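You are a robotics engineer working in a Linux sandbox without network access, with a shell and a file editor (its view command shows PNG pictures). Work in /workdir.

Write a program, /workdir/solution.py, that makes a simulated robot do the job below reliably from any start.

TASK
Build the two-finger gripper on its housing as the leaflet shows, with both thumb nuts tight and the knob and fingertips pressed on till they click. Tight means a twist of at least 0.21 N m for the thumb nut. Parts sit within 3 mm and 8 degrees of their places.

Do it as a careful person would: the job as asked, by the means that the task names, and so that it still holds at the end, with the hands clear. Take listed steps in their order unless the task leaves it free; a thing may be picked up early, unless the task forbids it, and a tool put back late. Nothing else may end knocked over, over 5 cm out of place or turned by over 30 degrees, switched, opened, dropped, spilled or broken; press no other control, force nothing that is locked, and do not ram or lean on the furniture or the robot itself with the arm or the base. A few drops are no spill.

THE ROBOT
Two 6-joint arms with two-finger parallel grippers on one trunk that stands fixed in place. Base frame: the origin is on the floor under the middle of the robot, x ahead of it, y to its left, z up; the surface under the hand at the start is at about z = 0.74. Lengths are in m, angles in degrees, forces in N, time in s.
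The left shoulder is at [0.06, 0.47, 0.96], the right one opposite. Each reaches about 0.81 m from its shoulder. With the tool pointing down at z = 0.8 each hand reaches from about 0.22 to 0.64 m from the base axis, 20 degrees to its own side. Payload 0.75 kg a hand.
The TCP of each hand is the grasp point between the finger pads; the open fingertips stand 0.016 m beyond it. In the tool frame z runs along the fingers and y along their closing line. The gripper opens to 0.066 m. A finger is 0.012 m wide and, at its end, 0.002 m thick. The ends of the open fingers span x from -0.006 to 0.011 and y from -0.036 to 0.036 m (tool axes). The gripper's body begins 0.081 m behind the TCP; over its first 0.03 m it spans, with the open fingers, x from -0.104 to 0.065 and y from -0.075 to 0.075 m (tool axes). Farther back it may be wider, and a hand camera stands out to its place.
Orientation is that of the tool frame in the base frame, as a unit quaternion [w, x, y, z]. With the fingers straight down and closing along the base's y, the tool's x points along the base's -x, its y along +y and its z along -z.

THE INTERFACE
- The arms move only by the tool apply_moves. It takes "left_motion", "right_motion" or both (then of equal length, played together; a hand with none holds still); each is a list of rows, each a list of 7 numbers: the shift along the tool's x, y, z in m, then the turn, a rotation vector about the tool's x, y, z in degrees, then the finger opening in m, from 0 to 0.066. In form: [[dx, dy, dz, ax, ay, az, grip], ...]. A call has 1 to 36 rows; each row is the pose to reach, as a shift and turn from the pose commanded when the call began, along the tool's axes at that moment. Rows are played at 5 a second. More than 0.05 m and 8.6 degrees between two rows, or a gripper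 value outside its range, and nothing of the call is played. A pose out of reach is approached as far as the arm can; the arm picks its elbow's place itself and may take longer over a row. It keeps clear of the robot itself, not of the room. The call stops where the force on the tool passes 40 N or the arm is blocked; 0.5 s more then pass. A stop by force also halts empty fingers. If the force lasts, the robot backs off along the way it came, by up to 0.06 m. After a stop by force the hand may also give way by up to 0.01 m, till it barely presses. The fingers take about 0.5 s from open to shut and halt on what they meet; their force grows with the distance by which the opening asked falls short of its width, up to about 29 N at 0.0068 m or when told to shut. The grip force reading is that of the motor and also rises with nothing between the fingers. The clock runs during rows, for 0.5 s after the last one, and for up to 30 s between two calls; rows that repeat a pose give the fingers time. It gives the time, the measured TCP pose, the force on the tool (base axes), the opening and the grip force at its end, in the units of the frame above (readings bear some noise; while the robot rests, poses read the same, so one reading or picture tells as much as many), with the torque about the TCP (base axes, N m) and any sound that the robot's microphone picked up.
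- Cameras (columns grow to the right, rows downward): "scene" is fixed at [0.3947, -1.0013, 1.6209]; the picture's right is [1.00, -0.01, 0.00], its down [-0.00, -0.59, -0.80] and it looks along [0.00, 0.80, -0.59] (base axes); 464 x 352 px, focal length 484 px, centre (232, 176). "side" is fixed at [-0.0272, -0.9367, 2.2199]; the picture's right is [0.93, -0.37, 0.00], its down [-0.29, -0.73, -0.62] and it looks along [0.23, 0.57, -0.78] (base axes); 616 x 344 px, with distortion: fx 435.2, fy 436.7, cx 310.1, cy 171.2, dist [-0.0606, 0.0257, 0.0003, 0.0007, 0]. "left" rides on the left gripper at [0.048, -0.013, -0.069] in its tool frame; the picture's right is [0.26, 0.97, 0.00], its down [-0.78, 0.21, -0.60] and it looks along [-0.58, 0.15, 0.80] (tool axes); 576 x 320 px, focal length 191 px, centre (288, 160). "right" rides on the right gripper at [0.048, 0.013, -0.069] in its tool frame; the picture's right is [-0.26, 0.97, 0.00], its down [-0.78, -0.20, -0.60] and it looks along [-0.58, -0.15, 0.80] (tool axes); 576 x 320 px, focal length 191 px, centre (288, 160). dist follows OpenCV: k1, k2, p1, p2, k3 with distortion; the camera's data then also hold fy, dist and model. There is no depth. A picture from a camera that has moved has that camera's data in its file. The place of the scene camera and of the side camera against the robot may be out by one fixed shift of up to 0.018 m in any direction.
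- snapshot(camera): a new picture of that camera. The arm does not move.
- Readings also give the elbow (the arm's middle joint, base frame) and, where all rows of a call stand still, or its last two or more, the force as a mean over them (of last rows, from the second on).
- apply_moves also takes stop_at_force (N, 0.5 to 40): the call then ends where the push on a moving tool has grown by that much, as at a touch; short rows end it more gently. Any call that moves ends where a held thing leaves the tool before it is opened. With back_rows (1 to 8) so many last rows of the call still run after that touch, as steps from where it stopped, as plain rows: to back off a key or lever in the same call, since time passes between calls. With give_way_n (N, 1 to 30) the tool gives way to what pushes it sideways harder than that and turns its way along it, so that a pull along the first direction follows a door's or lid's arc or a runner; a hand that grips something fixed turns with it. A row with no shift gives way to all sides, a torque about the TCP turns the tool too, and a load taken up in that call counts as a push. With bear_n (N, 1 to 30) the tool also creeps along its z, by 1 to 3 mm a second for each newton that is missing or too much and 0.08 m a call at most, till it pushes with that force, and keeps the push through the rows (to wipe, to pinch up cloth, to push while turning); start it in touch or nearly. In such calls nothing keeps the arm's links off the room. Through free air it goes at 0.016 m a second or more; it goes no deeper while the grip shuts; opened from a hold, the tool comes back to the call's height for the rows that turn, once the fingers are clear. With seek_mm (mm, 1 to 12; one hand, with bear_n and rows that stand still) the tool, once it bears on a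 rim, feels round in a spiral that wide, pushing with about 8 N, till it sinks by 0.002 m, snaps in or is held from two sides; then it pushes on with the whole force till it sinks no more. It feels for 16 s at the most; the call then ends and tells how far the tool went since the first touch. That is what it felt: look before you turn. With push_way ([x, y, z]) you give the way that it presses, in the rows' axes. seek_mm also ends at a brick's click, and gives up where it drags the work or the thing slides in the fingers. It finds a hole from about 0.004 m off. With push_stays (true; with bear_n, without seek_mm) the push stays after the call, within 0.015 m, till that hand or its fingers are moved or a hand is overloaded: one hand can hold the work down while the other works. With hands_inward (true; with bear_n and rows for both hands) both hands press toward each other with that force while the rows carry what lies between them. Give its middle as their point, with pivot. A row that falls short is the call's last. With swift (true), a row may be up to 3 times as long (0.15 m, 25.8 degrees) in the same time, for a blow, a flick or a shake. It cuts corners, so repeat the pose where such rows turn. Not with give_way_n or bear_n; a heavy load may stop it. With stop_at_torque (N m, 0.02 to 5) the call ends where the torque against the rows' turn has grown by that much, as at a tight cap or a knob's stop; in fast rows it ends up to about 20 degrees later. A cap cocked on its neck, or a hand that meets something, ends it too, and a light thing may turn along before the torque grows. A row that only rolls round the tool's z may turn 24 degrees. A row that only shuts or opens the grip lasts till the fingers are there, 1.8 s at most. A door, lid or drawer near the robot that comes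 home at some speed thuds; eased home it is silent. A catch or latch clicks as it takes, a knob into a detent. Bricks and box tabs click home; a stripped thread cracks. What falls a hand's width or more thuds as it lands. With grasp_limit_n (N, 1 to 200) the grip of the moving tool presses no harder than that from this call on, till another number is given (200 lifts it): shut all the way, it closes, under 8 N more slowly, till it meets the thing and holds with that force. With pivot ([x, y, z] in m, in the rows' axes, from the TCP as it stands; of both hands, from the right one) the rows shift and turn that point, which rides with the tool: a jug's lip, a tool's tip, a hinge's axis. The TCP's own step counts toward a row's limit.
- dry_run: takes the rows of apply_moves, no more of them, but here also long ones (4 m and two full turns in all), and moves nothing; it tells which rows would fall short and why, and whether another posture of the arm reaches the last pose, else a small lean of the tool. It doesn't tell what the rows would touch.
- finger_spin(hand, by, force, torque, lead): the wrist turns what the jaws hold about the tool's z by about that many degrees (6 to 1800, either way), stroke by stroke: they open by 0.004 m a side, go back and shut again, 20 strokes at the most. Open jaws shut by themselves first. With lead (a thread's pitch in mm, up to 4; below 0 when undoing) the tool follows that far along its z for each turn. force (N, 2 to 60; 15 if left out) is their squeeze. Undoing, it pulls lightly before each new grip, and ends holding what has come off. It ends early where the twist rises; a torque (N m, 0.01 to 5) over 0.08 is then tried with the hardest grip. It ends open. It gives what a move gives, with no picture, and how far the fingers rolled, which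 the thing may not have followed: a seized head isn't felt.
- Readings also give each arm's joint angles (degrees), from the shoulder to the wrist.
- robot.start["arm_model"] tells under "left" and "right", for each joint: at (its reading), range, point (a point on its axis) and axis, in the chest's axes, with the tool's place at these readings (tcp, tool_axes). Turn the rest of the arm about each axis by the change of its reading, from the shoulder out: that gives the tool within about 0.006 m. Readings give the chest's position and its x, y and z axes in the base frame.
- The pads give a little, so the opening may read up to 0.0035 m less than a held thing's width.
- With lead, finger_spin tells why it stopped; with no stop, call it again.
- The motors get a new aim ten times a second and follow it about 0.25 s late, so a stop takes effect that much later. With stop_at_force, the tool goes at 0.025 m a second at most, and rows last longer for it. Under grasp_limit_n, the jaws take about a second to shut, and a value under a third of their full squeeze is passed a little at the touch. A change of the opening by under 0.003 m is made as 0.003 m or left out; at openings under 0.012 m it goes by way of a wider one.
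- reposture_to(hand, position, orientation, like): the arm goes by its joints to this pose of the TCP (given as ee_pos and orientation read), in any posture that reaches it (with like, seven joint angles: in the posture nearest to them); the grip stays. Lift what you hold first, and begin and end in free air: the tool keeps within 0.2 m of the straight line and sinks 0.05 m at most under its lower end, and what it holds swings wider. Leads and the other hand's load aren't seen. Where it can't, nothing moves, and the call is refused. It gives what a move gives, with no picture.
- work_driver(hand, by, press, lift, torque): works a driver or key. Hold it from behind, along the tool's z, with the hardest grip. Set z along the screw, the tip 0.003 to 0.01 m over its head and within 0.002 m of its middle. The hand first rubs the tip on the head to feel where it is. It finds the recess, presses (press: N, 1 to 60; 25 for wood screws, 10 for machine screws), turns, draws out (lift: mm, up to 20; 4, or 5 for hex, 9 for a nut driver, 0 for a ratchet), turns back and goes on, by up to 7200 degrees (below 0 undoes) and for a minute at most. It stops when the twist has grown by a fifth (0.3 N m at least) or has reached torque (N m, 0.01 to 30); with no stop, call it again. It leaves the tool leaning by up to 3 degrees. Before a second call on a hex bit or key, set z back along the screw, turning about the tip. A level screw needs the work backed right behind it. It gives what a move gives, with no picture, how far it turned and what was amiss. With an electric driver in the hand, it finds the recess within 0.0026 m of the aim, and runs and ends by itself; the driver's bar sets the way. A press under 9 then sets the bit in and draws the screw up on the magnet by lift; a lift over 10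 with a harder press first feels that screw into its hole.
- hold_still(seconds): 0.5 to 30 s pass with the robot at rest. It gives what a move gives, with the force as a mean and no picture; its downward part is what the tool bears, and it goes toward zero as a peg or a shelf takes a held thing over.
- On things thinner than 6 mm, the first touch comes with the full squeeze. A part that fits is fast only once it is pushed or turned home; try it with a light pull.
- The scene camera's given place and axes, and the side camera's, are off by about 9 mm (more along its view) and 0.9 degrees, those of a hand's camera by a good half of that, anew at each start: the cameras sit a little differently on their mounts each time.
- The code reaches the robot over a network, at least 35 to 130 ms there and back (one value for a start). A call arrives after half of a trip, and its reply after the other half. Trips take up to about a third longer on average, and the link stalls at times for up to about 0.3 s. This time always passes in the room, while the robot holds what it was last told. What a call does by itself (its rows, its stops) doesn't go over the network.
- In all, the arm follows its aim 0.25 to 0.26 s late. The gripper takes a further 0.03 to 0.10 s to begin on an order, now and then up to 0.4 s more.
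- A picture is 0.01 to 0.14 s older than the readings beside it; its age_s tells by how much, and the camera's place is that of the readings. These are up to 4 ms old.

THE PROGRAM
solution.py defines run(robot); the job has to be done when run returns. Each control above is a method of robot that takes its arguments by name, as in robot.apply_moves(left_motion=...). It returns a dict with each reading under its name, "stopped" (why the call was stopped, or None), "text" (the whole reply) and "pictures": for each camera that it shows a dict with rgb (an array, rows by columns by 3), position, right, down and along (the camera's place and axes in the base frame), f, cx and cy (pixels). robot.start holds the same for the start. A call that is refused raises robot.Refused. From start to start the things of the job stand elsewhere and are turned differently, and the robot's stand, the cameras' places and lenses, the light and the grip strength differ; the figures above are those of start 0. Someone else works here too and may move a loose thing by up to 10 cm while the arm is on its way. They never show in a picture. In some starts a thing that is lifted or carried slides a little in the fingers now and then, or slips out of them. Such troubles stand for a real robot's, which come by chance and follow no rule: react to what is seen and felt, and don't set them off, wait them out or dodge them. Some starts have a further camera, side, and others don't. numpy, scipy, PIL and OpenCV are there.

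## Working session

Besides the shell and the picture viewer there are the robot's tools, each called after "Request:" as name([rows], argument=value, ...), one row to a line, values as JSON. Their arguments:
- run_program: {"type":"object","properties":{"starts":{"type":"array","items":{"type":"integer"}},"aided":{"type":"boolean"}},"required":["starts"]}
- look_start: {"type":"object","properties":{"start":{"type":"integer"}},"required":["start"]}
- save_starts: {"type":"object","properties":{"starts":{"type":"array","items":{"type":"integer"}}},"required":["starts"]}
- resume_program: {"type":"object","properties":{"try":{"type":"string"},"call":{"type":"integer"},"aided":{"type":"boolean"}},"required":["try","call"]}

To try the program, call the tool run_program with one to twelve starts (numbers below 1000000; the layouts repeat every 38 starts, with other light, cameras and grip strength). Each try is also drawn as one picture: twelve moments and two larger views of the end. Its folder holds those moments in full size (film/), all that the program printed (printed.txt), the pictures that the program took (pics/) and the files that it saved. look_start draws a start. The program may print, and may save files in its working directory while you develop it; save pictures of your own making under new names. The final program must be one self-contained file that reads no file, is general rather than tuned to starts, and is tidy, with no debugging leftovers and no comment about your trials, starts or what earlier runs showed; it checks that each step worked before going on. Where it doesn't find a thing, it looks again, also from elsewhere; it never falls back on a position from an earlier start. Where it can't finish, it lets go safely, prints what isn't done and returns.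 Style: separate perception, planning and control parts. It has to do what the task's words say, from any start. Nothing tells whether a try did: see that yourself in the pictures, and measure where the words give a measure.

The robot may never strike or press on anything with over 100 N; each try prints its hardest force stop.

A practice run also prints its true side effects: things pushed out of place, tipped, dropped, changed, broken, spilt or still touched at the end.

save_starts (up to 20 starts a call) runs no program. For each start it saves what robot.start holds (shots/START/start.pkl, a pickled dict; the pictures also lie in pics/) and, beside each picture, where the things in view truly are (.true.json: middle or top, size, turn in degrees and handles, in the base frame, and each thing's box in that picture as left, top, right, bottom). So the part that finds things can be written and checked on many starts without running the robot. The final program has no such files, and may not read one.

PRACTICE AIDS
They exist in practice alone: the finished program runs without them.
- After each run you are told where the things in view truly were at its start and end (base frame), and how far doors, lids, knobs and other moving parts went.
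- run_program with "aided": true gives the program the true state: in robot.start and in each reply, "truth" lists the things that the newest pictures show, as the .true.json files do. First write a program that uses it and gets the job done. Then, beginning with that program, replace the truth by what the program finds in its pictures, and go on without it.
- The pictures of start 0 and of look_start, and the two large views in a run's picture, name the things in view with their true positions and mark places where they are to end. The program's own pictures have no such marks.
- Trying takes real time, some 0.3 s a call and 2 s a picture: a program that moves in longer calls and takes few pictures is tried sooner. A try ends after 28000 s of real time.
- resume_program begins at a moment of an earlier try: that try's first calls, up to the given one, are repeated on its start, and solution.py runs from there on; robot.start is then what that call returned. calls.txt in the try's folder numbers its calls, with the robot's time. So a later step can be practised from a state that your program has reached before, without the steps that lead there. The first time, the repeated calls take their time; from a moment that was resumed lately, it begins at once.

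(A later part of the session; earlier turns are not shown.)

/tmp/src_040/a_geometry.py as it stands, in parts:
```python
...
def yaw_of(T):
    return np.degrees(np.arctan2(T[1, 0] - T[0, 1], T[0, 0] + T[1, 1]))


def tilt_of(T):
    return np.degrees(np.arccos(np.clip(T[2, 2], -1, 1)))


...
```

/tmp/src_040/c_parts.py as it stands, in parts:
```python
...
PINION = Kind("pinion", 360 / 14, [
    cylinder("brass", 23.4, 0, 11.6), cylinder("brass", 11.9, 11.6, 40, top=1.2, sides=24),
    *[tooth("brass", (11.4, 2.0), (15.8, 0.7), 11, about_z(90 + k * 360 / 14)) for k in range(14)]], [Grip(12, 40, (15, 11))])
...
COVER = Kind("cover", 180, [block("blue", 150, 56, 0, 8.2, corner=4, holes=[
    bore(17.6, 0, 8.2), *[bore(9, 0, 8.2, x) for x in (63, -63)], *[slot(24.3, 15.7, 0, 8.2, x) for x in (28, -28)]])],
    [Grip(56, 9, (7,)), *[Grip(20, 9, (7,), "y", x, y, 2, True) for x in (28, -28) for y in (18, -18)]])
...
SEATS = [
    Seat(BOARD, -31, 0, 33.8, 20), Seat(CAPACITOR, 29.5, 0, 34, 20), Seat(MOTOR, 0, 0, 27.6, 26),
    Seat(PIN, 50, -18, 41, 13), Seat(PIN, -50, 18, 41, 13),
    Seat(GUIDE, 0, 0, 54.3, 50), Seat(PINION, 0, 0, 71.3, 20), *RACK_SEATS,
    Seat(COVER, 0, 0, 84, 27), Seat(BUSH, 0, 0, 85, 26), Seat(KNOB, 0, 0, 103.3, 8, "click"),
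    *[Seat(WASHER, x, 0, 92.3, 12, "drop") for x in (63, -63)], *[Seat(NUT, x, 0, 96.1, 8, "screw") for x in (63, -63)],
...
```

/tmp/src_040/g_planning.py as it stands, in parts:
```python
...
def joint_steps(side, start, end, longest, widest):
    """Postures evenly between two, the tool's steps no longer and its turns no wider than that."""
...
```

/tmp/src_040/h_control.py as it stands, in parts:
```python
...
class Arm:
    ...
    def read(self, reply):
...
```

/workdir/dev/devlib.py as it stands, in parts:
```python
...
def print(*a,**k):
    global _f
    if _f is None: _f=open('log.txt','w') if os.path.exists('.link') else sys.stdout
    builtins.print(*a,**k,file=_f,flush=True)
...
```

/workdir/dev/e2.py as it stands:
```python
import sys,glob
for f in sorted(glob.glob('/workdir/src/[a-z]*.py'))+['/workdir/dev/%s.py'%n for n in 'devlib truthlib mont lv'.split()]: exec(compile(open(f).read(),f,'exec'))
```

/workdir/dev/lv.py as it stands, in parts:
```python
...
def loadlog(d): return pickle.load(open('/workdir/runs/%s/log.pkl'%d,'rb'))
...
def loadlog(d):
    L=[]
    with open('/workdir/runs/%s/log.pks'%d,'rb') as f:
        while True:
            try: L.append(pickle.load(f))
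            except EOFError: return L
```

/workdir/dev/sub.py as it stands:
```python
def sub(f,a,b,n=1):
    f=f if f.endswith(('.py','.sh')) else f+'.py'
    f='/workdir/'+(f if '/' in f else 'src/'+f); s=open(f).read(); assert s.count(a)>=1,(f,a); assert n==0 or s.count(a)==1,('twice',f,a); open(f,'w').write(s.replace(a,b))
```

```bash
cd /workdir; cat dev/pv2.py | head -50; cat dev/devlib.py | head -80; cat dev/hooks.py
```

```text
# pv2.py "[(run,idx),...]" cols S roi over
exec(open('/workdir/dev/e2.py').read())
a=sys.argv; items=eval(a[1]); cols=int(a[2]); S=float(a[3]); roi=eval(a[4]); over=eval(a[5]) if len(a)>5 else True
ims=[];lab=[];C={}
for r,i in items:
    if r not in C: C[r]=loadlog(r)
    for o in ([over] if over!=2 else [False,True]): ims.append(show(C[r][i],S,roi,o)); lab.append('%s %d %s'%(r,i,C[r][i]['tag']))
mont(ims,cols,labels=lab)
import pickle,os,sys,time,builtins,json
np.set_printoptions(precision=2,suppress=True,linewidth=170)
_f=None
def print(*a,**k):
    global _f
    if _f is None: _f=open('log.txt','w') if os.path.exists('.link') else sys.stdout
    builtins.print(*a,**k,file=_f,flush=True)
def mmdeg(x): return np.r_[x[:3]*1e3,np.degrees(x[3:])]
def overlay(view,bodies,S=2,roi=None,gamma=0.8,col=(255,0,255)):
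    im=(255*np.clip(view.rgb/np.percentile(view.rgb,97),0,1)**gamma).astype(np.uint8); h,w=im.shape[:2]
    x0,y0,x1,y1=roi or (0,0,w,h)
    im=cv2.warpAffine(im,np.array([[S,0,-S*x0+(S-1)/2],[0,S,-S*y0+(S-1)/2]],float),(int((x1-x0)*S),int((y1-y0)*S)),flags=cv2.INTER_CUBIC)
    for k,(sh,T) in enumerate(bodies):
        idx=visible_samples(view,sh,T,bodies[:k]+bodies[k+1:])
        if not len(idx): continue
        uv=(view.project(carry(T,sh.points[idx]))-[x0,y0])*S+(S-1)/2
        if S<3: uv=uv[::2]
        for u in uv: cv2.circle(im,(int(round(u[0]*16)),int(round(u[1]*16))),8 if S<5 else 14,col,-1,cv2.LINE_AA,4)
    return im
LOG=[]; CALLS=[0]; CHECK=[]; _nf=None
def note(*a):
    global _nf
    if _nf is None: _nf=open('log.txt','w') if os.path.exists('.link') else sys.stdout
    builtins.print(*a,file=_nf,flush=True)
def sound(r): return ' '.join(l for l in r['text'].split('\n') if not l.startswith(('time','left_','right_','chest','left joints','right joints','stops so far'))).replace('; the commanded pose is now the measured one','')
def record(cell,v,fits=None,T0=None):
    LOG.append(dict(tag=sys._getframe(2+(k:=sys._getframe(1).f_code.co_name=='views_from')).f_code.co_name+'/'+sys._getframe(3+k).f_code.co_name,side=v.arm.side,call=CALLS[0],f=v.focal,T=v.T.copy(),tool=v.tool.copy(),q=v.q,g=v.opening,read=v.read_pose,reply={j:x for j,x in v.arm.reply.items() if j!='pictures'},pic={j:x for j,x in LASTPIC[0].items() if j!='rgb'},
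        jpg=cv2.imencode('.webp',v.rgb,[cv2.IMWRITE_WEBP_QUALITY,101])[1],things=[(t.kind.name,t.pose(v),isinstance(t.parent,Arm)) for t in cell.scene.things if not t.gone()]))
    with open('log.pks','ab') as f: pickle.dump(LOG[-1],f)
    LOG[-1]=None
    if fits: note('  see #%d'%(len(LOG)-1),mmdeg(twist_between(T0,v.T,T0[:3,3]))[:3] if T0 is not None else '',' '.join('%s %.2f'%(t.kind.name[:8],f.quality) for t,f in fits.items() if f.seen>5 and isinstance(t,Thing) and (f.quality<.45 and (t.parent is None or t.kind is RACK) or isinstance(t.parent,Arm) or t.kind is HOUSING)))
LASTPIC=[None]; BEGAN=time.time(); LIMIT=5000
class Counting:
    def __init__(s,r): s._r=r; s.start=r.start; s.Refused=r.Refused
    def __getattr__(s,n):
        f=getattr(s._r,n)
        def g(**k):
            if time.time()-BEGAN>LIMIT: raise TimeoutError('watchdog')
            CALLS[0]+=1; r=f(**k)
            if n=='snapshot': LASTPIC[0]=dict(r['pictures'][k['camera']],truth=r.get('truth'))
            elif 'heard' in r['text'] or r['stopped']: note('    [call %d] %s'%(CALLS[0],sound(r)[:160]))
            return r
        return g
def checkpoint(job):
    c=job.cell; sc=c.scene; ix=lambda p:None if p is None else p.side if isinstance(p,Arm) else sc.things.index(p)
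    CHECK.append(dict(call=CALLS[0],done=len(job.done),placed={SEATS.index(s):ix(t) for s,t in job.placed.items()},parked=[a.side for a in c.parked],doubted=[ix(t) for t in c.doubted],P=sc.P.copy(),table=sc.table,leaf=sc.fixtures[1][1],
        things=[(ix(t.parent),{k:v for k,v in vars(t).items() if k not in('kind','shape','parent')}) for t in sc.things],
        arms={s:({k:v for k,v in vars(a).items() if k not in('robot','slack','reply')},a.slack.x.copy(),a.slack.P.copy(),sc.last_posture[a],{k:v for k,v in a.reply.items() if k!='pictures'}) for s,a in c.arms.items()},start=START[0]))
    pickle.dump(CHECK,open('check.pkl','wb')); note('CHECKPOINT',len(job.done),'call',CALLS[0])
START=[None]
def revive(robot,ck):
    robot.start=ck['start']; job=Job(Cell(robot)); c=job.cell; sc=c.scene; CALLS[0]=ck['call']
    ob=lambda i:None if i is None else c.arms[i] if isinstance(i,str) else sc.things[i]
    for t,(p,d) in zip(sc.things,ck['things']): t.parent=ob(p); vars(t).update(d)
    for s,(d,x,P,lp,rep) in ck['arms'].items(): a=c.arms[s]; vars(a).update(d); a.slack.x,a.slack.P,sc.last_posture[a],a.reply=x,P,lp,rep
    sc.P,sc.table=ck['P'],ck['table']; sc.fixtures[1:]=[(LEAFLET,ck['leaf'])]; c.surveyed=True; c.parked={ob(s) for s in ck['parked']}; c.doubted={ob(i) for i in ck['doubted']}
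    job.done=SEATS[:ck['done']]; job.placed={SEATS[k]:ob(i) for k,i in ck['placed'].items()}
    return job
RESUME=None; STOP=None
def run(robot):
    robot=Counting(robot); t0=time.time()
    if RESUME: job=revive(robot,[c for c in pickle.load(open('/workdir/runs/%s/check.pkl'%RESUME[0],'rb')) if c['done']==RESUME[1]][0])
    else: job=Job(Cell(robot))
    START[0]=dict(robot.start,pictures={s:dict(p,rgb=None) for s,p in robot.start['pictures'].items()}); pickle.dump(START[0],open('start.pkl','wb'))
    if STOP: del SEATS[STOP:]
    try: job.build()
    except Exception as e:
        import traceback; note(traceback.format_exc()); builtins.print('FAILED at',len(job.done),repr(e))
    try: job.withdraw()
    except Exception: import traceback; note(traceback.format_exc())
    note('END',len(job.done),'real %.0f s, cpu %.0f s'%(time.time()-t0,time.process_time()))
```

```bash
cd /workdir; python3 dev/pv2.py "[('040_start58',98),('040_start58',99),('040_start58',100),('040_start58',101)]" 2 1.4 "(0,0,576,320)" 1; cat src/g_planning.py
```

```text
# ======================================================================================
# Planning: room for the hand
# ======================================================================================

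REACH = 0.601
BODY_MARGIN = 7 * MM


def hand_points(opening):
    """Points on the hand in the tool's frame, and the margin that each needs."""
    jaw = JAW_POINTS + [0, opening / 2, 0]
    points = np.vstack([jaw, jaw * [1, -1, 1], BODY_POINTS])
    return points, np.r_[np.tile(np.clip(-0.06 * jaw[:, 2], 0, 1), 2), np.full(len(BODY_POINTS), BODY_MARGIN)]


class Obstacles:
    """The table and the solids that stand on it, for telling how near the hand comes to them."""

    def __init__(self, bodies):
        self.bodies, self.solids = bodies, []
        for shape, T in bodies:
            for solid in shape.solids:
                if solid.radius > 7.5 * MM:
                    corners, normals = carry(T, solid.corners), solid.normals @ T[:3, :3].T
                    self.solids.append((corners.min(0), corners.max(0), normals, solid.offsets + normals @ T[:3, 3]))

    def level_distance(self, places):
        """How far places on the table lie from the box round the nearest body."""
        distance = np.full(places.shape[:-1], np.inf)
        for shape, T in self.bodies:
            box = cv2.boxPoints(cv2.minAreaRect(carry(T, shape.corners)[:, :2].astype(np.float32)))
            sides = unit(box[[1, 3]] - box[0])
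            beyond = np.abs((places - box.mean(0)) @ sides.T) - np.linalg.norm(box[[1, 3]] - box[0], axis=1) / 2
            distance = np.minimum(distance, np.linalg.norm(np.maximum(beyond, 0), axis=-1))
        return distance

    def clearance(self, poses, points, margins=0.0, enough=0.02):
        """The least gap, up to enough, that points on the tool leave in any of the tool's poses."""
        poses = np.reshape(poses, (-1, 4, 4))
        X = (points @ poses[:, :3, :3].transpose(0, 2, 1) + poses[:, None, :3, 3]).reshape(-1, 3)
        margins = (margins * np.ones((len(poses), len(points)))).ravel()
        gap, slack = min(enough, (X[:, 2] - margins).min() - TABLE), enough + margins.max()
        order = np.argsort(X[:, 2])
        X, margins = X[order], margins[order]
        low, high = X.min(0), X.max(0)
        for first, last, normals, offsets in self.solids:
            if (first - slack > high).any() or (last + slack < low).any():
                continue
            below = X[:np.searchsorted(X[:, 2], last[2] + slack)]
            near = np.flatnonzero(((below > first - slack) & (below < last + slack)).all(1))
            if len(near):
                gap = min(gap, ((X[near] @ normals.T - offsets).max(1) - margins[near]).min())
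        return gap


def reachable(side, T, spare=0.0):
    q = backward(side, T)
    return (wrist_distance(side, T) < REACH - spare) & ((q > JOINT_LOW) & (q < JOINT_HIGH)).all(-1)


def drawn_in(side, T, height, pull):
    """T lifted to at least that height and drawn toward the shoulder by pull, or more where reach demands it."""
    T = raised(T, max(height - T[2, 3], 0))
    wrist = T[:3, 3] - HAND_LENGTH * T[:3, 2] - SHOULDERS[side]
    out = np.hypot(*wrist[:2])
    wanted = max(min(out - pull, np.sqrt(max((REACH - 0.008) ** 2 - wrist[2] ** 2, 0))), min(out, 0.22))
    return frame(np.r_[wrist[:2] * (wanted / out - 1), 0]) @ T


def joint_steps(side, start, end, longest, widest):
    """Postures evenly between two, the tool's steps no longer and its turns no wider than that."""
    poses = forward(side, np.linspace(start, end, 13))
    shift = np.linalg.norm(np.diff(poses[:, :3, 3], axis=0), axis=1).max() * 12
    angle = np.degrees(np.arccos(np.clip(((poses[1:, :3, :3] * poses[:-1, :3, :3]).sum((1, 2)) - 1) / 2, -1, 1))).max() * 12
    count = int(max(shift / longest, angle / widest)) + 1
    return list(np.linspace(start, end, count + 1)[1:])


def plan_route(side, start, goal, obstacles, points, margins):
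    """Postures from one tool pose to another, over whatever stands between. None if there is no way.

    The room round the hand has to grow as it moves off sideways from either end.
    """
    ends = [start, goal]
    for growth, enough in ((0.35, 14 * MM), (0.1, 4 * MM)):
        rooms = [obstacles.clearance(T, points, margins, enough) - 2 * MM for T in ends]
        for height, pull in ((0, 0), (0.87, 0), (0.91, 0), (0.95, 0), (0.95, 0.06), (1.0, 0.06), (1.0, 0.14), (1.06, 0.2)):
            stops = backward(side, np.array([start] + [drawn_in(side, T, height, pull) for T in ends if height] + [goal]))
            legs = [(a, b) for a, b in zip(stops, stops[1:]) if np.abs(a - b).max() > 0.2]
            if not legs:
                return [stops[-1]]
            poses = forward(side, [q for leg in legs for q in joint_steps(side, *leg, 8 * MM, 4)])
            needs = np.min([room + growth * np.linalg.norm((poses - T)[:, :2, 3], axis=1) for room, T in zip(rooms, ends)], 0)
            if obstacles.clearance(poses, points, margins + np.minimum(needs, 18 * MM)[:, None], 1 * MM) >= 0:
                return [q for leg in legs for q in joint_steps(side, *leg, 0.04, 18) + [leg[1]]]
    return None
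```

View /workdir/v/m.png

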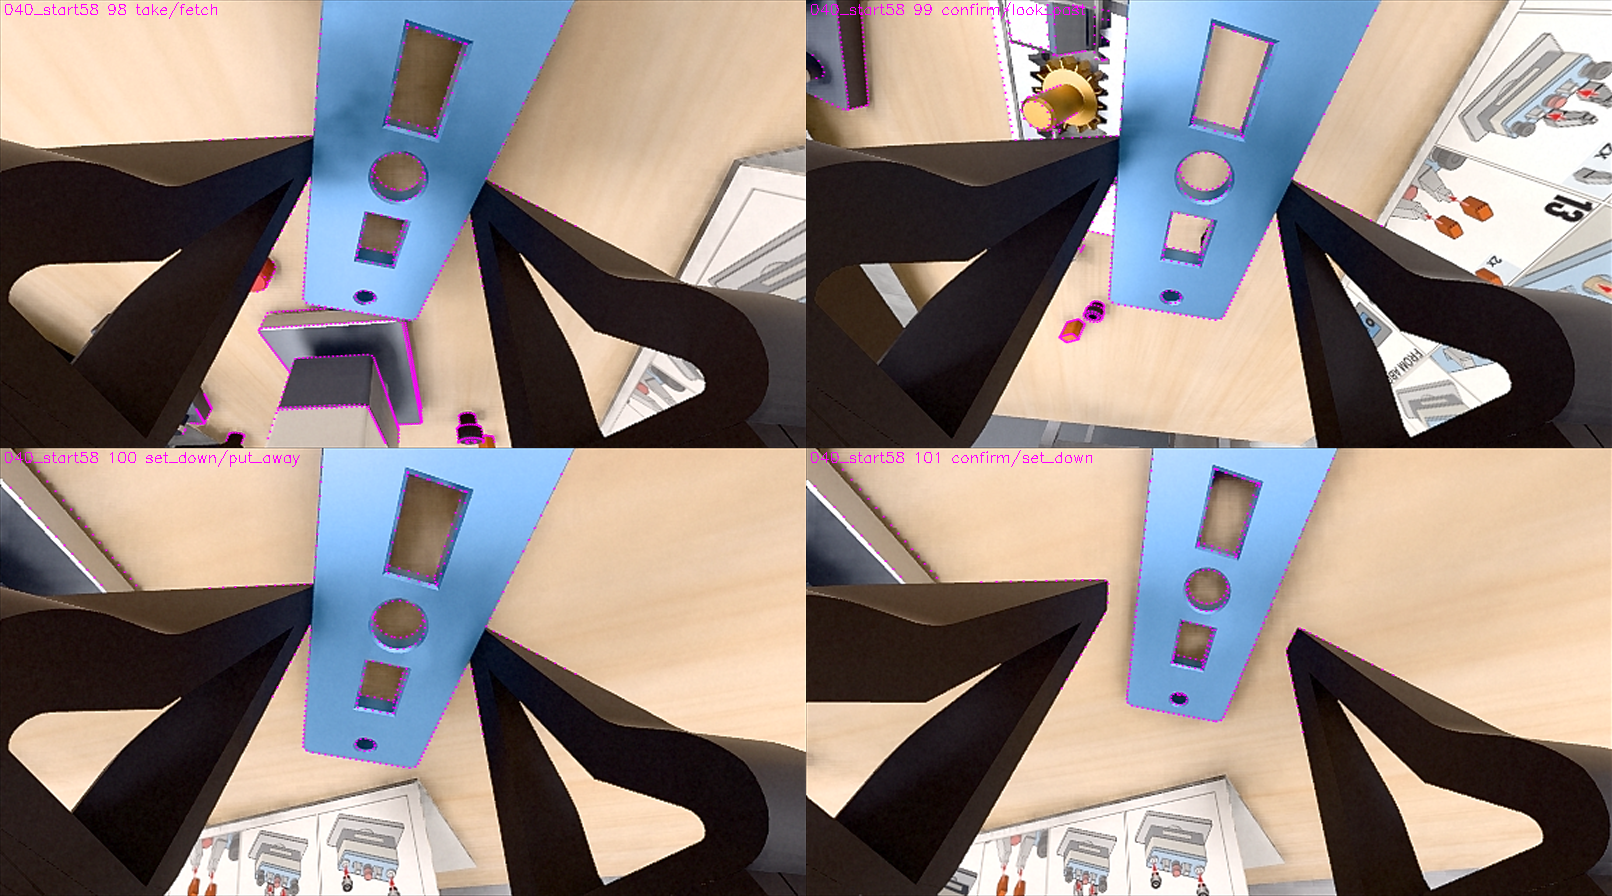

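```bash
cd /workdir; cat > /tmp/t58.py <<'E'
exec(open('/workdir/dev/e2.py').read())
L=loadlog('040_start58')
for i in (98,99,100,104,105,106):
    e=L[i]; print(i,e['tag'],e['side'],e['tool'][:3,3]*1e3,e['q'],e['reply'][e['side']+'_contact_force'])
    for n,T,h in e['things']:
        if n in('cover','housing','pinion'): print('   ',n,T[:3,3]*1e3,'tilt %.1f yaw %.1f'%(tilt_of(T),yaw_of(T)))
print(PINION.shape.high,COVER.shape.low,COVER.shape.high,[ (s.kind.name,s.local[2,3],s.entry) for s in SEATS if s.kind in(COVER,PINION)])
E
python3 /tmp/t58.py; grep -n "call 42[0-9]" runs/040_start58/log.txt; cat src/c_parts.py | sed -n 1,120p
```

```text
98 take/fetch left [455.66 255.13 786.71] [-28.43  34.13  94.63  -0.11  50.34  84.3 ] [0.3, -0.8, -6.0]
    housing [394.99  50.06 740.01] tilt 0.0 yaw -90.0
    cover [456.84 258.61 768.1 ] tilt 0.3 yaw -111.2
    pinion [394.82  50.07 811.69] tilt 0.4 yaw -38.6
99 confirm/look_past left [457.97  47.36 882.42] [-46.46  57.27  30.53  -0.39  91.86  45.  ] [-10.1, 10.4, -3.0]
    housing [395.03  49.99 740.01] tilt 0.0 yaw -90.0
    cover [457.69  51.23 863.84] tilt 0.4 yaw -90.1
    pinion [394.87  49.99 811.62] tilt 0.3 yaw -38.6
100 set_down/put_away left [463.22 257.36 788.8 ] [-27.31  34.51  93.35  -1.2   50.97   4.5 ] [7.2, -3.8, -5.2]
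    housing [395.03  49.99 740.01] tilt 0.0 yaw -90.0
    cover [459.88 259.03 770.14] tilt 0.2 yaw -29.8
    pinion [394.87  50.   811.62] tilt 0.3 yaw -38.6
104 take/fetch left [462.16 256.7  788.15] [-27.8   30.5  101.82  -0.2   37.81   4.1 ] [0.9, 0.5, -5.9]
    housing [395.04  49.98 740.01] tilt 0.0 yaw -90.0
    cover [460.95 257.52 769.74] tilt 0.4 yaw -30.2
    pinion [394.89  49.99 811.62] tilt 0.3 yaw -38.6
105 confirm/look_past left [460.46  47.55 882.03] [-44.47  48.67  47.53  -5.89  77.24  47.6 ] [-9.6, 9.2, -2.0]
    housing [395.03  49.98 740.01] tilt 0.0 yaw -90.0
    cover [460.36  49.14 863.64] tilt 0.4 yaw -89.6
    pinion [394.9   49.97 811.57] tilt 0.2 yaw -38.6
106 confirm/fit left [396.36  48.21 884.98] [-49.32  37.13  68.29  -5.91  67.32  44.  ] [-0.8, -1.8, 0.7]
    housing [395.03  49.98 740.01] tilt 0.0 yaw -90.0
    cover [396.29  49.69 866.58] tilt 0.0 yaw -90.0
    pinion [394.9   49.97 811.58] tilt 0.2 yaw -38.6
[0.02 0.02 0.04] [-0.07 -0.03  0.  ] [0.07 0.03 0.01] [('pinion', np.float64(0.0713), 0.02), ('cover', np.float64(0.084), 0.027)]
147:    [call 426] stopped in row 4 (left hand): the force on the tool passed its limit at 40 N (the readings are from after the stop)


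# ======================================================================================
# The kit (each part's own axes are those of the housing once it is fitted; mm)
# ======================================================================================

class Grip:
    """Two opposite faces to hold a part by: their distance, the height of their top and how deep the fingertips go.

    A grip with one finger in a hole of the part serves only to move it about the table.
    """

    def __init__(self, width, top, depths, across="y", x=0.0, y=0.0, cost=0.0, in_hole=False):
        self.width, self.top, self.depths, self.x, self.y = width, top, depths, x, y
        self.headings, self.cost, self.in_hole = (0, 180) if across == "y" else (90, -90), cost, in_hole


class Kind:
    """A sort of thing. It looks and fits the same after a turn by period degrees; 0 stands for round."""

    def __init__(self, name, period, solids, grips=(), marked=None):
        self.name, self.period, self.grips = name, period, grips
        self.shape = Shape(*solids, marked=marked)
        self.centre = np.average([s.middle for s in solids], 0, [np.ptp(s.corners, axis=0).prod() for s in solids])

    def centre_height(self, R):
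        """How high the centre of mass lies when the thing touches the table in these orientations."""
        return (R[..., 2, :] @ (self.centre - self.shape.corners).T).max(-1)


def tooth(colour, root, tip, height, pose):
    """A tooth along x; root and tip are each a distance and a width."""
    outline = [(root[0], -root[1] / 2), (tip[0], -tip[1] / 2), (tip[0], tip[1] / 2), (root[0], root[1] / 2)]
    return Solid(colour, *[carry(pose, [(x, y, z) for x, y in outline]) for z in (0, height)])


HOUSING = Kind("housing", 360, [
    block("steel", 190, 99.7, 0, 12.6, corner=4.6),
    block("slate", 150, 56, 24.1, 53.5, corner=4.2, holes=[
        bore(33, 28, 53.5), bore(16.6, 33, 53.5, 29.5), slot(13, 41.3, 33, 53.5, -31),
        bore(10.5, 40, 53.5, 50, -18), bore(10.5, 40, 53.5, -50, 18)]),
    *[cylinder("steel", 7.8, 53.5, 104, x, top=1, sides=16) for x in (63, -63)]])
HOLDER = Kind("washer holder", 360, [
    block("slate", 181.5, 40, 0, 13.4, corner=4, holes=[bore(9.6, 0, 13.4, x) for x in (-22.5, -67.5)]),
    *[cylinder("slate", d, z0, z1, x, sides=16) for x in (22.5, 67.5) for d, z0, z1 in ((17.4, 13.4, 24), (8, 24, 28.5))]])
BOARD = Kind("driver board", 180, [block("green", 11, 39.8, 0, 32.6)],
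             [Grip(11, 33, (9,), "x"), Grip(40, 33, (7,), "y", cost=3)])
CAPACITOR = Kind("capacitor", 0, [cylinder("navy", 15.4, 0, 31.5, top=0.7, foot=0.5, sides=24),
                                  cylinder("steel", 12, 31, 31.7, sides=24)],
                 [Grip(16, 32, (9,))], marked=lambda x, y, z: np.hypot(x, y) > 7)
MOTOR = Kind("motor", 0, [cylinder("black", 31.8, 0, 7.3), cylinder("steel", 31.8, 7.3, 38.5),
                          cylinder("steel", 5.7, 38.5, 63, top=0.8, sides=16)], [Grip(32, 38.5, (9,))])
PIN = Kind("dowel pin", 0, [cylinder("steel", 10, 0, 26, top=1.2, sides=24)], [Grip(10, 26, (9,))])
GUIDE = Kind("rack guide", 180, [
    block("white", 150, 56, 0, 28.9, corner=4, holes=[
        slot(78.7, 46.8, 16.8, 28.9), bore(8.4, 0, 28.9, 63), bore(8.4, 0, 28.9, -63)]),
    *[block("white", 21.5, 3.1, 16.8, 23.9, -28.6 * way, 10 * way) for way in (1, -1)]], [Grip(56, 29, (14,))])
PINION = Kind("pinion", 360 / 14, [
    cylinder("brass", 23.4, 0, 11.6), cylinder("brass", 11.9, 11.6, 40, top=1.2, sides=24),
    *[tooth("brass", (11.4, 2.0), (15.8, 0.7), 11, about_z(90 + k * 360 / 14)) for k in range(14)]], [Grip(12, 40, (15, 11))])
RACK = Kind("rack", 360, [
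    block("steel", 70, 6.9, 0, 11.9, 0, 19.65), block("steel", 14.1, 9.2, 0, 11.9, 28, 11.6),
    block("steel", 14.1, 14.1, 0, 40, 28, 0, top=1.5),
    *[tooth("steel", (0, 4.2), (4, 1.6), 11.9, about_z(-90, (2 * np.pi * (k - 4.5), 16.25, 0))) for k in range(8)]],
    [Grip(14, 40, (17, 12), "x", 28), Grip(14, 40, (17, 12), "y", 28)])
COVER = Kind("cover", 180, [block("blue", 150, 56, 0, 8.2, corner=4, holes=[
    bore(17.6, 0, 8.2), *[bore(9, 0, 8.2, x) for x in (63, -63)], *[slot(24.3, 15.7, 0, 8.2, x) for x in (28, -28)]])],
    [Grip(56, 9, (7,)), *[Grip(20, 9, (7,), "y", x, y, 2, True) for x in (28, -28) for y in (18, -18)]])
BUSH = Kind("guide bush", 0, [cylinder("black", 16.6, 0, 7.8), cylinder("black", 21.8, 7.8, 16.6, holes=[bore(12.6, 7.8, 16.6)])],
            [Grip(22, 17, (7,))])
KNOB = Kind("knob", 0, [cylinder("red", 21.8, 0, 12)], [Grip(22, 13, (9,))])
WASHER = Kind("washer", 0, [cylinder("steel", 22.8, 0, 3.9, holes=[bore(9.4, 0, 3.9)])], [Grip(23, 4, (4.5, 3.0))])
NUT = Kind("thumb nut", 0, [cylinder("black", 18.6, 0, 12.1), cylinder("black", 26.9, 12.1, 23.8, holes=[bore(10, 12.1, 23.8)])],
           [Grip(27, 24, (10,))])
FINGER = Kind("finger", 360, [
    block("steel", 22, 22.6, 0, 21.5), Solid("steel", rect(21.3, 20.1, 21.5), rect(14.1, 20, 52, -10.1)),
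    block("steel", 8.2, 14, 52, 65, -10.1, top=1.2)],
    [Grip(20, 52, (14,), "y", -7), Grip(8, 65, (11,), "x", -10, cost=2)])
FINGERTIP = Kind("fingertip", 180, [block("orange", 14, 21, 0, 21, corner=2.4)],
                 [Grip(14, 21.5, (13,), "x"), Grip(21, 21.5, (13,), "y")])

PEGS = [about_z(0, (x * MM, 0, 24 * MM)) for x in (22.5, 67.5)]
LEAFLET_WIDTH = 424
LEAFLET = Shape(Solid("white", rect(210, LEAFLET_WIDTH + 10, 0, 101), rect(20, LEAFLET_WIDTH + 10, 272, 156)), spacing=50)
PLATFORM = Shape(block("black", 100, 1100, 31, 95, 126), spacing=50)
# The room above the platform and round the arms' bases that the robot keeps its hands out of.
ARM_BASES = Shape(block("black", 92, 1100, 95, 103, 122),
                  *[cylinder("black", d, 95, z, 60, y, sides=12) for y in (470, -470) for d, z in ((212, 178), (92, 236))],
                  spacing=200)
# What may stand on the table, for as long as nothing has been seen.
UNSEEN = Shape(block("white", 600, 1300, 0, 108, 480),
               Solid("white", rect(200, 900, 0, 680), rect(50, 900, 270, 755)), spacing=200)


class Seat:
    """A part's place on the housing, and the height above it at which the part first engages.

    how: "slide" goes in and may be felt into its hole, "set" goes on without that, "drop" is let go just above its place,
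    "click" is pressed on and "screw" is screwed on. on is the seat of a sliding part that carries this one.
    """

    def __init__(self, kind, x, y, z, entry, how="slide", yaw=0.0, on=None):
        self.kind, self.local, self.how, self.on = kind, about_z(yaw, np.array([x, y, z]) * MM), how, on
        self.slides = kind is RACK or on is not None
        self.entry, self.release = entry * MM, {"drop": 4, "screw": 6.4}.get(how, 0) * MM


RACK_SEATS = [Seat(RACK, 0, 0, 71.3, 13, "set", yaw) for yaw in (0, 180)]
FINGER_SEATS = [Seat(FINGER, 28 * way, 0, 93.8, 17.5, "set", 90 - 90 * way, on) for way, on in zip((1, -1), RACK_SEATS)]
SEATS = [
    Seat(BOARD, -31, 0, 33.8, 20), Seat(CAPACITOR, 29.5, 0, 34, 20), Seat(MOTOR, 0, 0, 27.6, 26),
    Seat(PIN, 50, -18, 41, 13), Seat(PIN, -50, 18, 41, 13),
    Seat(GUIDE, 0, 0, 54.3, 50), Seat(PINION, 0, 0, 71.3, 20), *RACK_SEATS,
    Seat(COVER, 0, 0, 84, 27), Seat(BUSH, 0, 0, 85, 26), Seat(KNOB, 0, 0, 103.3, 8, "click"),
    *[Seat(WASHER, x, 0, 92.3, 12, "drop") for x in (63, -63)], *[Seat(NUT, x, 0, 96.1, 8, "screw") for x in (63, -63)],
    *FINGER_SEATS, *[Seat(FINGERTIP, 17.9 * way, 0, 144.5, 14, "click", on=on) for way, on in zip((1, -1), FINGER_SEATS)]]
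# The loose things, those first that are easiest to tell from the others.
INVENTORY = [COVER, HOLDER, GUIDE, FINGERTIP, FINGERTIP, KNOB, NUT, NUT, BOARD, CAPACITOR, PINION, BUSH,
             RACK, RACK, MOTOR, FINGER, FINGER, PIN, PIN]
THREAD_PITCH = 1.25 * MM
```

```bash
cd /workdir; cp solution.py /tmp/dev_040.py; cat > solution.py <<'E'
def run(robot):
    print(robot.start['text'])
E
```

```text
(no output)
```

Request:
resume_program(try="040_start58", call=426, aided=true)

```text
start 58: the program ran to its end; ended at 508 s after 0 calls; force stops 1, the hardest at 40 N; side effects: gripper cover is still touched; picture: runs/041_start58/film.png
truly, at the start (base frame, m): gripper housing middle [0.4, 0.05, 0.792], turned -90.0 degrees; motor middle [0.529, 0.123, 0.772], turned -33.0 degrees; driver board middle [0.264, 0.238, 0.756], turned 34.0 degrees; capacitor middle [0.203, 0.2, 0.756], turned 28.0 degrees; rack guide middle [0.393, 0.462, 0.755], turned -146.0 degrees; gripper cover middle [0.461, 0.258, 0.744], turned 69.0 degrees; pinion middle [0.543, 0.042, 0.76], turned 88.0 degrees; guide bush middle [0.389, -0.218, 0.748], turned -154.0 degrees; dowel pin middle [0.305, 0.021, 0.753], turned 118.0 degrees; toothed rack middle [0.546, -0.24, 0.76], turned 96.0 degrees; thick washer middle [0.221, 0.05, 0.766], turned -109.0 degrees; gripper finger middle [0.294, -0.09, 0.772], turned -91.0 degrees; dowel pin middle [0.442, -0.115, 0.753], turned 4.0 degrees; toothed rack middle [0.484, -0.308, 0.76], turned 101.0 degrees; thick washer middle [0.206, 0.006, 0.766], turned -109.0 degrees; gripper finger middle [0.356, -0.122, 0.772], turned 47.0 degrees
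truly, at the end (base frame, m): gripper housing middle [0.4, 0.05, 0.792], turned -90.0 degrees; motor middle [0.4, 0.05, 0.799], turned -63.0 degrees; driver board middle [0.4, 0.081, 0.79], turned -90.0 degrees; capacitor middle [0.4, 0.02, 0.79], turned 150.0 degrees; rack guide middle [0.399, 0.05, 0.809], turned 90.0 degrees; gripper cover middle [0.447, 0.066, 0.85], turned 90.0 degrees; pinion middle [0.4, 0.05, 0.831], turned 90.0 degrees; guide bush middle [0.389, -0.218, 0.748], turned -154.0 degrees; dowel pin middle [0.382, 0.0, 0.794], turned 131.0 degrees; toothed rack middle [0.392, 0.05, 0.831], turned 90.0 degrees; thick washer middle [0.221, 0.05, 0.766], turned -109.0 degrees; gripper finger middle [0.294, -0.09, 0.772], turned -91.0 degrees; dowel pin middle [0.418, 0.1, 0.794], turned 68.0 degrees; toothed rack middle [0.407, 0.05, 0.831], turned -90.0 degrees; thick washer middle [0.206, 0.006, 0.766], turned -109.0 degrees; gripper finger middle [0.356, -0.122, 0.772], turned 47.0 degrees
time: 507.5
left_ee_pos: [0.4472, 0.0579, 0.8644]
left_orientation: [-0.034, 0.714, 0.7, -0.003]
left_contact_force: [-9.1, 9.4, -2.4]
left_moment: [-0.06, -0.14, 0.0]
left_opening: 0.0554
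left_grip_force: 24.4
left_joint angles: [46.7, 55.0, 0.0, 38.8, 0.3, 90.2, -44.5]
left_elbow: [0.2519, 0.2659, 1.0831]
right_ee_pos: [0.3046, -0.469, 1.0375]
right_orientation: [0.111, -0.01, 0.994, 0.006]
right_contact_force: [-1.4, -0.7, -0.7]
right_moment: [-0.02, -0.08, 0.0]
right_opening: 0.0284
right_grip_force: 0.1
right_joint angles: [-0.6, -30.1, 0.0, 123.4, 1.1, 74.1, -2.0]
right_elbow: [-0.039, -0.469, 1.249]
left joints allow a turn about the tool's z of: [130.0, -220.0]
chest position: [-0.0, 0.0001, 0.9599]
chest axes: [[1.0, 0.0, 0.0], [0.0, 1.0, 0.0], [0.0, 0.0, 1.0]]
stops so far: 1, the hardest at 40 N
stopped in row 4 (left hand): the force on the tool passed its limit at 40 N (the readings are from after the stop); the commanded pose is now the measured one
```

```bash
cd /workdir; cat > /tmp/ed.py <<'E'
exec(open('dev/sub.py').read())
sub('g_planning','''def plan_route(side,''','''def eased_steps(side, start, end):
    """Postures for a swift leg. Its short first step lets the joints take up their slack, lest the hand dip."""
    steps = joint_steps(side, start, end, 0.04, 18)
    return [start + 0.1 * (steps[0] - start)] + steps


def plan_route(side,''')
sub('g_planning','''return [q for leg in legs for q in joint_steps(side, *leg, 0.04, 18) + [leg[1]]]''','''return [q for leg in legs for q in eased_steps(side, *leg)] + [stops[-1]]''')
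E
python3 /tmp/ed.py; cat src/a_geometry.py src/b_shapes.py src/c_hand.py src/d_kinematics.py
```

```text
"""Builds the two-finger gripper on its housing, part by part in the leaflet's order.

Models:      the parts, their seats, the hand and the arm's kinematics.
Perception:  the hand cameras find the parts by colour and edges; one filter keeps their poses and the arms' errors.
Planning:    holds, routes, places on the table and the strokes for the nuts.
Control:     the arms, and the job, which checks each step and takes it up again after a setback.

Lengths are in m and angles in degrees unless noted; a pose is a 4 x 4 matrix, a twist a shift and a turn in radians.
"""
import copy
import functools
import itertools

import cv2
import numpy as np
from scipy.ndimage import minimum_filter
from scipy.spatial.transform import Rotation

MM = 1e-3
UP = np.array([0.0, 0.0, 1.0])


# ======================================================================================
# Geometry
# ======================================================================================

def unit(v):
    v = np.asarray(v, float)
    return v / np.maximum(np.linalg.norm(v, axis=-1, keepdims=True), 1e-12)


def turn(vector):
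    """Rotation matrix of a rotation vector in radians."""
    return cv2.Rodrigues(np.array(vector, float))[0]


def turn_of(R):
    return Rotation.from_matrix(R[:3, :3]).as_rotvec()


def frame(p=(0, 0, 0), R=None):
    T = np.eye(4)
    T[:3, 3] = p
    if R is not None:
        T[:3, :3] = R
    return T


def about_z(degrees, p=(0, 0, 0)):
    return frame(p, turn(UP * np.radians(degrees)))


def inverse(T):
    return frame(-T[:3, :3].T @ T[:3, 3], T[:3, :3].T)


def carry(T, points):
    return np.asarray(points, float) @ T[:3, :3].T + T[:3, 3]


def twisted(T, twist, centre=(0, 0, 0)):
    """T shifted by twist[:3] and turned by twist[3:] about centre, all in the outer frame."""
    R = turn(twist[3:])
    return frame(R @ (T[:3, 3] - centre) + centre + twist[:3], R @ T[:3, :3])


def twist_between(A, B, centre):
    """The twist about centre that takes A to B."""
    M = B @ inverse(A)
    return np.r_[carry(M, centre) - centre, turn_of(M)]


def yaw_of(T):
    return np.degrees(np.arctan2(T[1, 0] - T[0, 1], T[0, 0] + T[1, 1]))


def tilt_of(T):
    return np.degrees(np.arccos(np.clip(T[2, 2], -1, 1)))


def wrap(degrees, period=360.0):
    return (degrees + period / 2) % period - period / 2


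def cross(a, b):
    a, b = np.asarray(a), np.asarray(b)
    return np.stack([a[..., 1] * b[..., 2] - a[..., 2] * b[..., 1],
                     a[..., 2] * b[..., 0] - a[..., 0] * b[..., 2],
                     a[..., 0] * b[..., 1] - a[..., 1] * b[..., 0]], -1)


# ======================================================================================
# Solid models (sizes in mm)
# ======================================================================================

def disc(diameter, z, x=0.0, y=0.0, sides=32):
    a = np.arange(sides) * 2 * np.pi / sides
    r = diameter / 2 * (1 + (np.pi / sides) ** 2 / 3)
    return np.c_[x + r * np.cos(a), y + r * np.sin(a), np.full(sides, float(z))]


def rect(length, width, z, x=0.0, y=0.0, corner=0.0):
    points = []
    for k, (sx, sy) in enumerate(((1, 1), (-1, 1), (-1, -1), (1, -1))):
        for a in np.radians(90 * k + (np.linspace(0, 90, 5) if corner else np.zeros(1))):
            points.append([x + sx * (length / 2 - corner) + corner * np.cos(a),
                           y + sy * (width / 2 - corner) + corner * np.sin(a), z])
    return np.array(points)


class Solid:
    """A convex body lofted through rings of points from the bottom up, with its colour and its holes."""

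    def __init__(self, colour, *rings, holes=()):
        self.colour = colour
        self.rings = np.array(rings, float) * MM
        self.holes = holes
        a, b = self.rings[:-1], self.rings[1:]
        self.sides = unit(cross(np.roll(b, -1, 1) - a, b - np.roll(a, -1, 1)))
        self.caps = [sign * unit(cross(r, np.roll(r, -1, 0)).sum(0))
                     for sign, r in ((-1, self.rings[0]), (1, self.rings[-1]))]
        self.corners = self.rings.reshape(-1, 3)
        self.middle = (self.corners.min(0) + self.corners.max(0)) / 2
        self.radius = np.linalg.norm(self.corners - self.middle, axis=1).max()
        self.normals = np.vstack([self.sides.reshape(-1, 3)] + self.caps)
        self.offsets = (self.corners @ self.normals.T).max(0)

    def moved(self, T):
        return Solid(self.colour, *carry(T, self.rings) / MM, holes=[hole.moved(T) for hole in self.holes])

    def edges(self, hollow=False):
        """Both ends of each edge and the outward normals of the faces that meet in it."""
        rings, count = self.rings, self.rings.shape[1]
        sides = -self.sides if hollow else self.sides
        faces = np.concatenate([np.tile(self.caps[0], (1, count, 1)), sides, np.tile(self.caps[1], (1, count, 1))])
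        level = rings, np.roll(rings, -1, 1), faces[:-1], faces[1:]
        rising = rings[:-1], rings[1:], sides, np.roll(sides, 1, 1)
        return [np.vstack([a.reshape(-1, 3), b.reshape(-1, 3)]) for a, b in zip(level, rising)]

    def span(self, origin, ways, grow=0.0):
        """Where the rays origin + t * ways enter and leave the body, and the face that they enter by."""
        rate = ways @ self.normals.T
        rate[np.abs(rate) < 1e-12] = 1e-12
        t = (self.offsets + grow - self.normals @ origin) / rate
        entries = np.where(rate < 0, t, -np.inf)
        return entries.max(1), np.where(rate > 0, t, np.inf).min(1), entries.argmax(1)


class Shape:
    """Several solids as one rigid thing, with sample points along all its edges."""

    def __init__(self, *solids, spacing=1.5, marked=None):
        """marked picks, from the samples' places in mm, those that pictures are to be searched for."""
        self.solids = solids
        groups = [s.edges() for s in solids] + [h.edges(hollow=True) for s in solids for h in s.holes]
        a, b, n1, n2 = (np.vstack(column) for column in zip(*groups))
        length = np.linalg.norm(b - a, axis=1)
        counts = np.maximum(np.round(length / (spacing * MM)), 1).astype(int)
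        edge = np.repeat(np.arange(len(a)), counts)
        along = np.concatenate([(np.arange(n) + 0.5) / n for n in counts])
        self.steps = ((b - a) / counts[:, None])[edge]
        self.points = a[edge] + (b - a)[edge] * along[:, None]
        self.n1, self.n2 = n1[edge], n2[edge]
        self.crease = (self.n1 * self.n2).sum(1) < np.cos(np.radians(28))
        self.marked = marked(*(self.points / MM).T) if marked else np.ones(len(self.points), bool)
        self.corners = np.vstack([s.corners for s in solids])
        self.low, self.high = self.corners.min(0), self.corners.max(0)
        self.middle = (self.low + self.high) / 2
        self.radius = np.linalg.norm(self.corners - self.middle, axis=1).max()

    def outline(self, eye):
        """Which samples lie on a silhouette or on a crease that faces the eye, and which on a silhouette."""
        rays = self.points - eye
        front1, front2 = (rays * self.n1).sum(1) < 0, (rays * self.n2).sum(1) < 0
        return (front1 ^ front2) | (self.crease & (front1 | front2)), front1 ^ front2

    def surface(self, eye, count):
        """About count points of the surface, evenly spread as the eye sees it, their colours and the solid angle of each."""
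        ahead = unit(self.middle - eye)
        across = unit(cross(ahead, np.eye(3)[np.abs(ahead).argmin()]))
        axes = np.array([across, cross(ahead, across)])
        flat = (self.corners - eye) @ axes.T / np.maximum((self.corners - eye) @ ahead, 0.01)[:, None]
        pitch = np.sqrt(np.ptp(flat, axis=0).prod() / count / 2)
        grid = np.meshgrid(*[np.arange(a + pitch / 2, b, pitch) for a, b in zip(flat.min(0), flat.max(0))])
        ways = ahead + np.stack(grid, -1).reshape(-1, 2) @ axes
        depth, owner = np.full(len(ways), np.inf), np.full(len(ways), -1)
        for k, solid in enumerate(self.solids):
            enter, leave, _ = solid.span(eye, ways)
            hit = (enter < leave) & (enter < depth)
            depth[hit], owner[hit] = enter[hit], k
            for hole in solid.holes:
                first, last, _ = hole.span(eye, ways, 0.15 * MM)
                owner[hit & (first <= enter) & (last >= enter)] = -1
        met = owner >= 0
        return eye + ways[met] * depth[met, None], [self.solids[k].colour for k in owner[met]], pitch ** 2

    def hides(self, eye, points, grow=-0.15 * MM):
        """Which points this shape hides from the eye (both in the shape's frame)."""
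        hidden = np.zeros(len(points), bool)
        ways = points - eye
        far = np.linalg.norm(ways, axis=1)
        ways = ways / far[:, None]
        for solid in self.solids:
            offset = solid.middle - eye
            depth, reach = ways @ offset, solid.radius + abs(grow)
            near = np.flatnonzero(~hidden & (offset @ offset - depth ** 2 < reach ** 2) & (depth - reach < far))
            if not len(near):
                continue
            enter, leave, _ = solid.span(eye, ways[near], grow)
            leave = np.minimum(leave, far[near])
            hit = (enter < leave) & (leave > 0)
            near, enter, leave = near[hit], enter[hit], leave[hit]
            solid_there = np.ones(len(near), bool)
            for hole in solid.holes if len(near) else ():
                first, last, _ = hole.span(eye, ways[near], 0.15 * MM)
                solid_there &= ~((first <= enter) & (last >= leave))
            hidden[near[solid_there]] = True
        return hidden


def cylinder(colour, diameter, z0, z1, x=0.0, y=0.0, top=0.0, foot=0.0, holes=(), sides=32):
    """An upright cylinder whose top and foot may be chamfered."""
    profile = [(diameter - 2 * foot, z0)] * bool(foot) + [(diameter, z0 + foot), (diameter, z1 - top)]
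    profile += [(diameter - 2 * top, z1)] * bool(top)
    return Solid(colour, *[disc(d, z, x, y, sides) for d, z in profile], holes=holes)


def block(colour, length, width, z0, z1, x=0.0, y=0.0, top=0.0, corner=0.0, holes=()):
    """An upright box whose corners may be rounded and whose top may be chamfered."""
    profile = [(0, z0), (0, z1 - top)] + [(top, z1)] * bool(top)
    return Solid(colour, *[rect(length - 2 * c, width - 2 * c, z, x, y, max(corner - c, 0.1) if corner else 0)
                           for c, z in profile], holes=holes)


def bore(diameter, z0, z1, x=0.0, y=0.0):
    return cylinder(None, diameter, z0, z1, x, y, sides=24)


def slot(length, width, z0, z1, x=0.0, y=0.0):
    return block(None, length, width, z0, z1, x, y)


# ======================================================================================
# The robot's hand (tool axes, mm)
# ======================================================================================

JAW_TIP = 16.0
PAD = np.array([3.7, 0.0, 11.0]) * MM
# Sections through a finger: z, then from and to in x, then from and to in y beyond the opening.
JAW_WEDGE = ((-30, -17.6, 18.0, 4.6, 22.0), (JAW_TIP, -1.1, 8.6, 0.0, 2.0))
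JAW_ROOT = ((-80, -23, 16, 6, 29), (-53, -23, 23.8, 6, 31), (-46.5, -23, 25.5, 6, 31),
            (-40, -22, 23.5, 6, 31), (-33, -19, 15, 5.5, 29))
# Boxes round the rest of the hand: from and to in x, y and z.
HAND_BOXES = ((-24, 24, -76, 76, -112, -79), (-105, -50, -24, 24, -135, -79), (24, 66, -28, 28, -110, -62),
              (-26, 26, -60, 60, -80, -56), (-36, 36, -40, 40, -235, -112))


def jaw_shape(way):
    """A finger as pictures show it; only the long straight edges of its tapering end are searched for."""
    def loft(sections):
        return Solid("black", *[rect(x1 - x0, y1 - y0, z, (x0 + x1) / 2, way * (y0 + y1) / 2) for z, x0, x1, y0, y1 in sections])

    def marked(x, y, z):
        inner = way * y < (JAW_TIP - z) * 0.1 + 0.3
        return (z > -16) & np.where(x > 8, ~inner, inner)

    return Shape(loft(JAW_WEDGE), loft(JAW_ROOT), marked=marked)


JAW, OTHER_JAW = jaw_shape(1), jaw_shape(-1)


def box_points(x0, x1, y0, y1, z0, z1, spacing):
    axes = [np.linspace(a, b, int(np.ceil((b - a) / spacing)) + 1) for a, b in ((x0, x1), (y0, y1), (z0, z1))]
    grid = np.stack(np.meshgrid(*axes), -1).reshape(-1, 3)
    return grid[((grid == grid.min(0)) | (grid == grid.max(0))).any(1)]


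def jaw_points():
    points, table = [], np.array(JAW_ROOT + JAW_WEDGE, float)
    for z in np.r_[np.arange(JAW_TIP, -20, -4), np.arange(-22, -59, -6)]:
        x0, x1, y0, y1 = (np.interp(z, table[:, 0], table[:, k]) for k in range(1, 5))
        points.append(box_points(x0, x1, y0, y1, z, z, 4 if z > -20 else 7))
    return np.vstack(points) * MM


JAW_POINTS = jaw_points()
BODY_POINTS = np.vstack([box_points(*box, 14) for box in HAND_BOXES]) * MM


# ======================================================================================
# Kinematics (joint angles in degrees, signed alike for both arms)
# ======================================================================================

TABLE = 0.74
SHOULDERS = {"left": np.array([0.06, 0.47, 0.96]), "right": np.array([0.06, -0.47, 0.96])}
UPPER_ARM, FOREARM, HAND_LENGTH = np.array([0.06, 0.0, 0.3]), 0.3, 0.1997
JOINT_LOW = np.array([-110.0, -95.0, 11.3, -165.0, 15.0, -170.0])
JOINT_HIGH = np.array([110.0, 67.0, 170.0, 165.0, 122.0, 170.0])
TOOL_DOWN = np.diag([-1.0, 1.0, -1.0])
FULL_OPENING = 0.066


def axis_turn(axis, degrees):
    a = np.radians(degrees)
    R = np.zeros(np.shape(a) + (3, 3))
    i, j = (axis + 1) % 3, (axis + 2) % 3
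    R[..., axis, axis] = 1
    R[..., i, i] = R[..., j, j] = np.cos(a)
    R[..., j, i] = np.sin(a)
    R[..., i, j] = -np.sin(a)
    return R


def chain(side, q):
    """The tool's pose, and a point and the direction of each joint's axis. q may hold many postures."""
    q = np.asarray(q, float)
    R, p = np.eye(3), np.broadcast_to(SHOULDERS[side], q.shape[:-1] + (3,))
    points, axes, links = [], [], (0 * UP, UPPER_ARM, FOREARM * UP, 0 * UP, 0 * UP, HAND_LENGTH * UP)
    for k, (axis, link) in enumerate(zip((2, 1, 1, 2, 1, 2), links)):
        R = R @ axis_turn(axis, q[..., k])
        points.append(p)
        axes.append(R[..., axis])
        p = p + R @ link
    T = np.zeros(q.shape[:-1] + (4, 4))
    T[..., :3, :3], T[..., :3, 3], T[..., 3, 3] = R, p, 1
    return T, np.stack(points, -2), np.stack(axes, -2)


def forward(side, q):
    return chain(side, q)[0]


def jacobian(side, q, centre):
    """Twist of the tool about centre for each radian of each joint."""
    _, points, axes = chain(side, q)
    return np.hstack([cross(axes, centre - points), axes]).T


def wrist_distance(side, T):
    return np.linalg.norm(T[..., :3, 3] - HAND_LENGTH * T[..., :3, 2] - SHOULDERS[side], axis=-1)


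def backward(side, T):
    """Joint angles for a tool pose, elbow up. Out of reach, the arm stretches toward it."""
    w = T[..., :3, 3] - HAND_LENGTH * T[..., :3, 2] - SHOULDERS[side]
    upper, kink = np.linalg.norm(UPPER_ARM), np.arctan2(UPPER_ARM[0], UPPER_ARM[2])
    bend = np.arccos(np.clip(((w ** 2).sum(-1) - upper ** 2 - FOREARM ** 2) / (2 * upper * FOREARM), -1, 1))
    waist = np.degrees(np.arctan2(w[..., 1], w[..., 0]))
    shoulder = np.degrees(np.arctan2(np.hypot(w[..., 0], w[..., 1]), w[..., 2]) - kink
                          - np.arctan2(FOREARM * np.sin(bend), upper + FOREARM * np.cos(bend)))
    elbow = np.degrees(bend + kink)
    M = np.swapaxes(axis_turn(2, waist) @ axis_turn(1, shoulder + elbow), -1, -2) @ T[..., :3, :3]
    wrist = np.degrees([np.arctan2(M[..., 1, 2], M[..., 0, 2]), np.arccos(np.clip(M[..., 2, 2], -1, 1)),
                        np.arctan2(M[..., 2, 1], -M[..., 2, 0])])
    return np.stack([waist, shoulder, elbow, *wrist], -1)


def leaning(heading, lean):
    """Orientation of a tool that points down and leans toward a heading; its fingers close level."""
    return axis_turn(2, heading) @ axis_turn(1, -np.asarray(lean, float)) @ TOOL_DOWN


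def raised(T, height):
    return frame(UP * height) @ T
```

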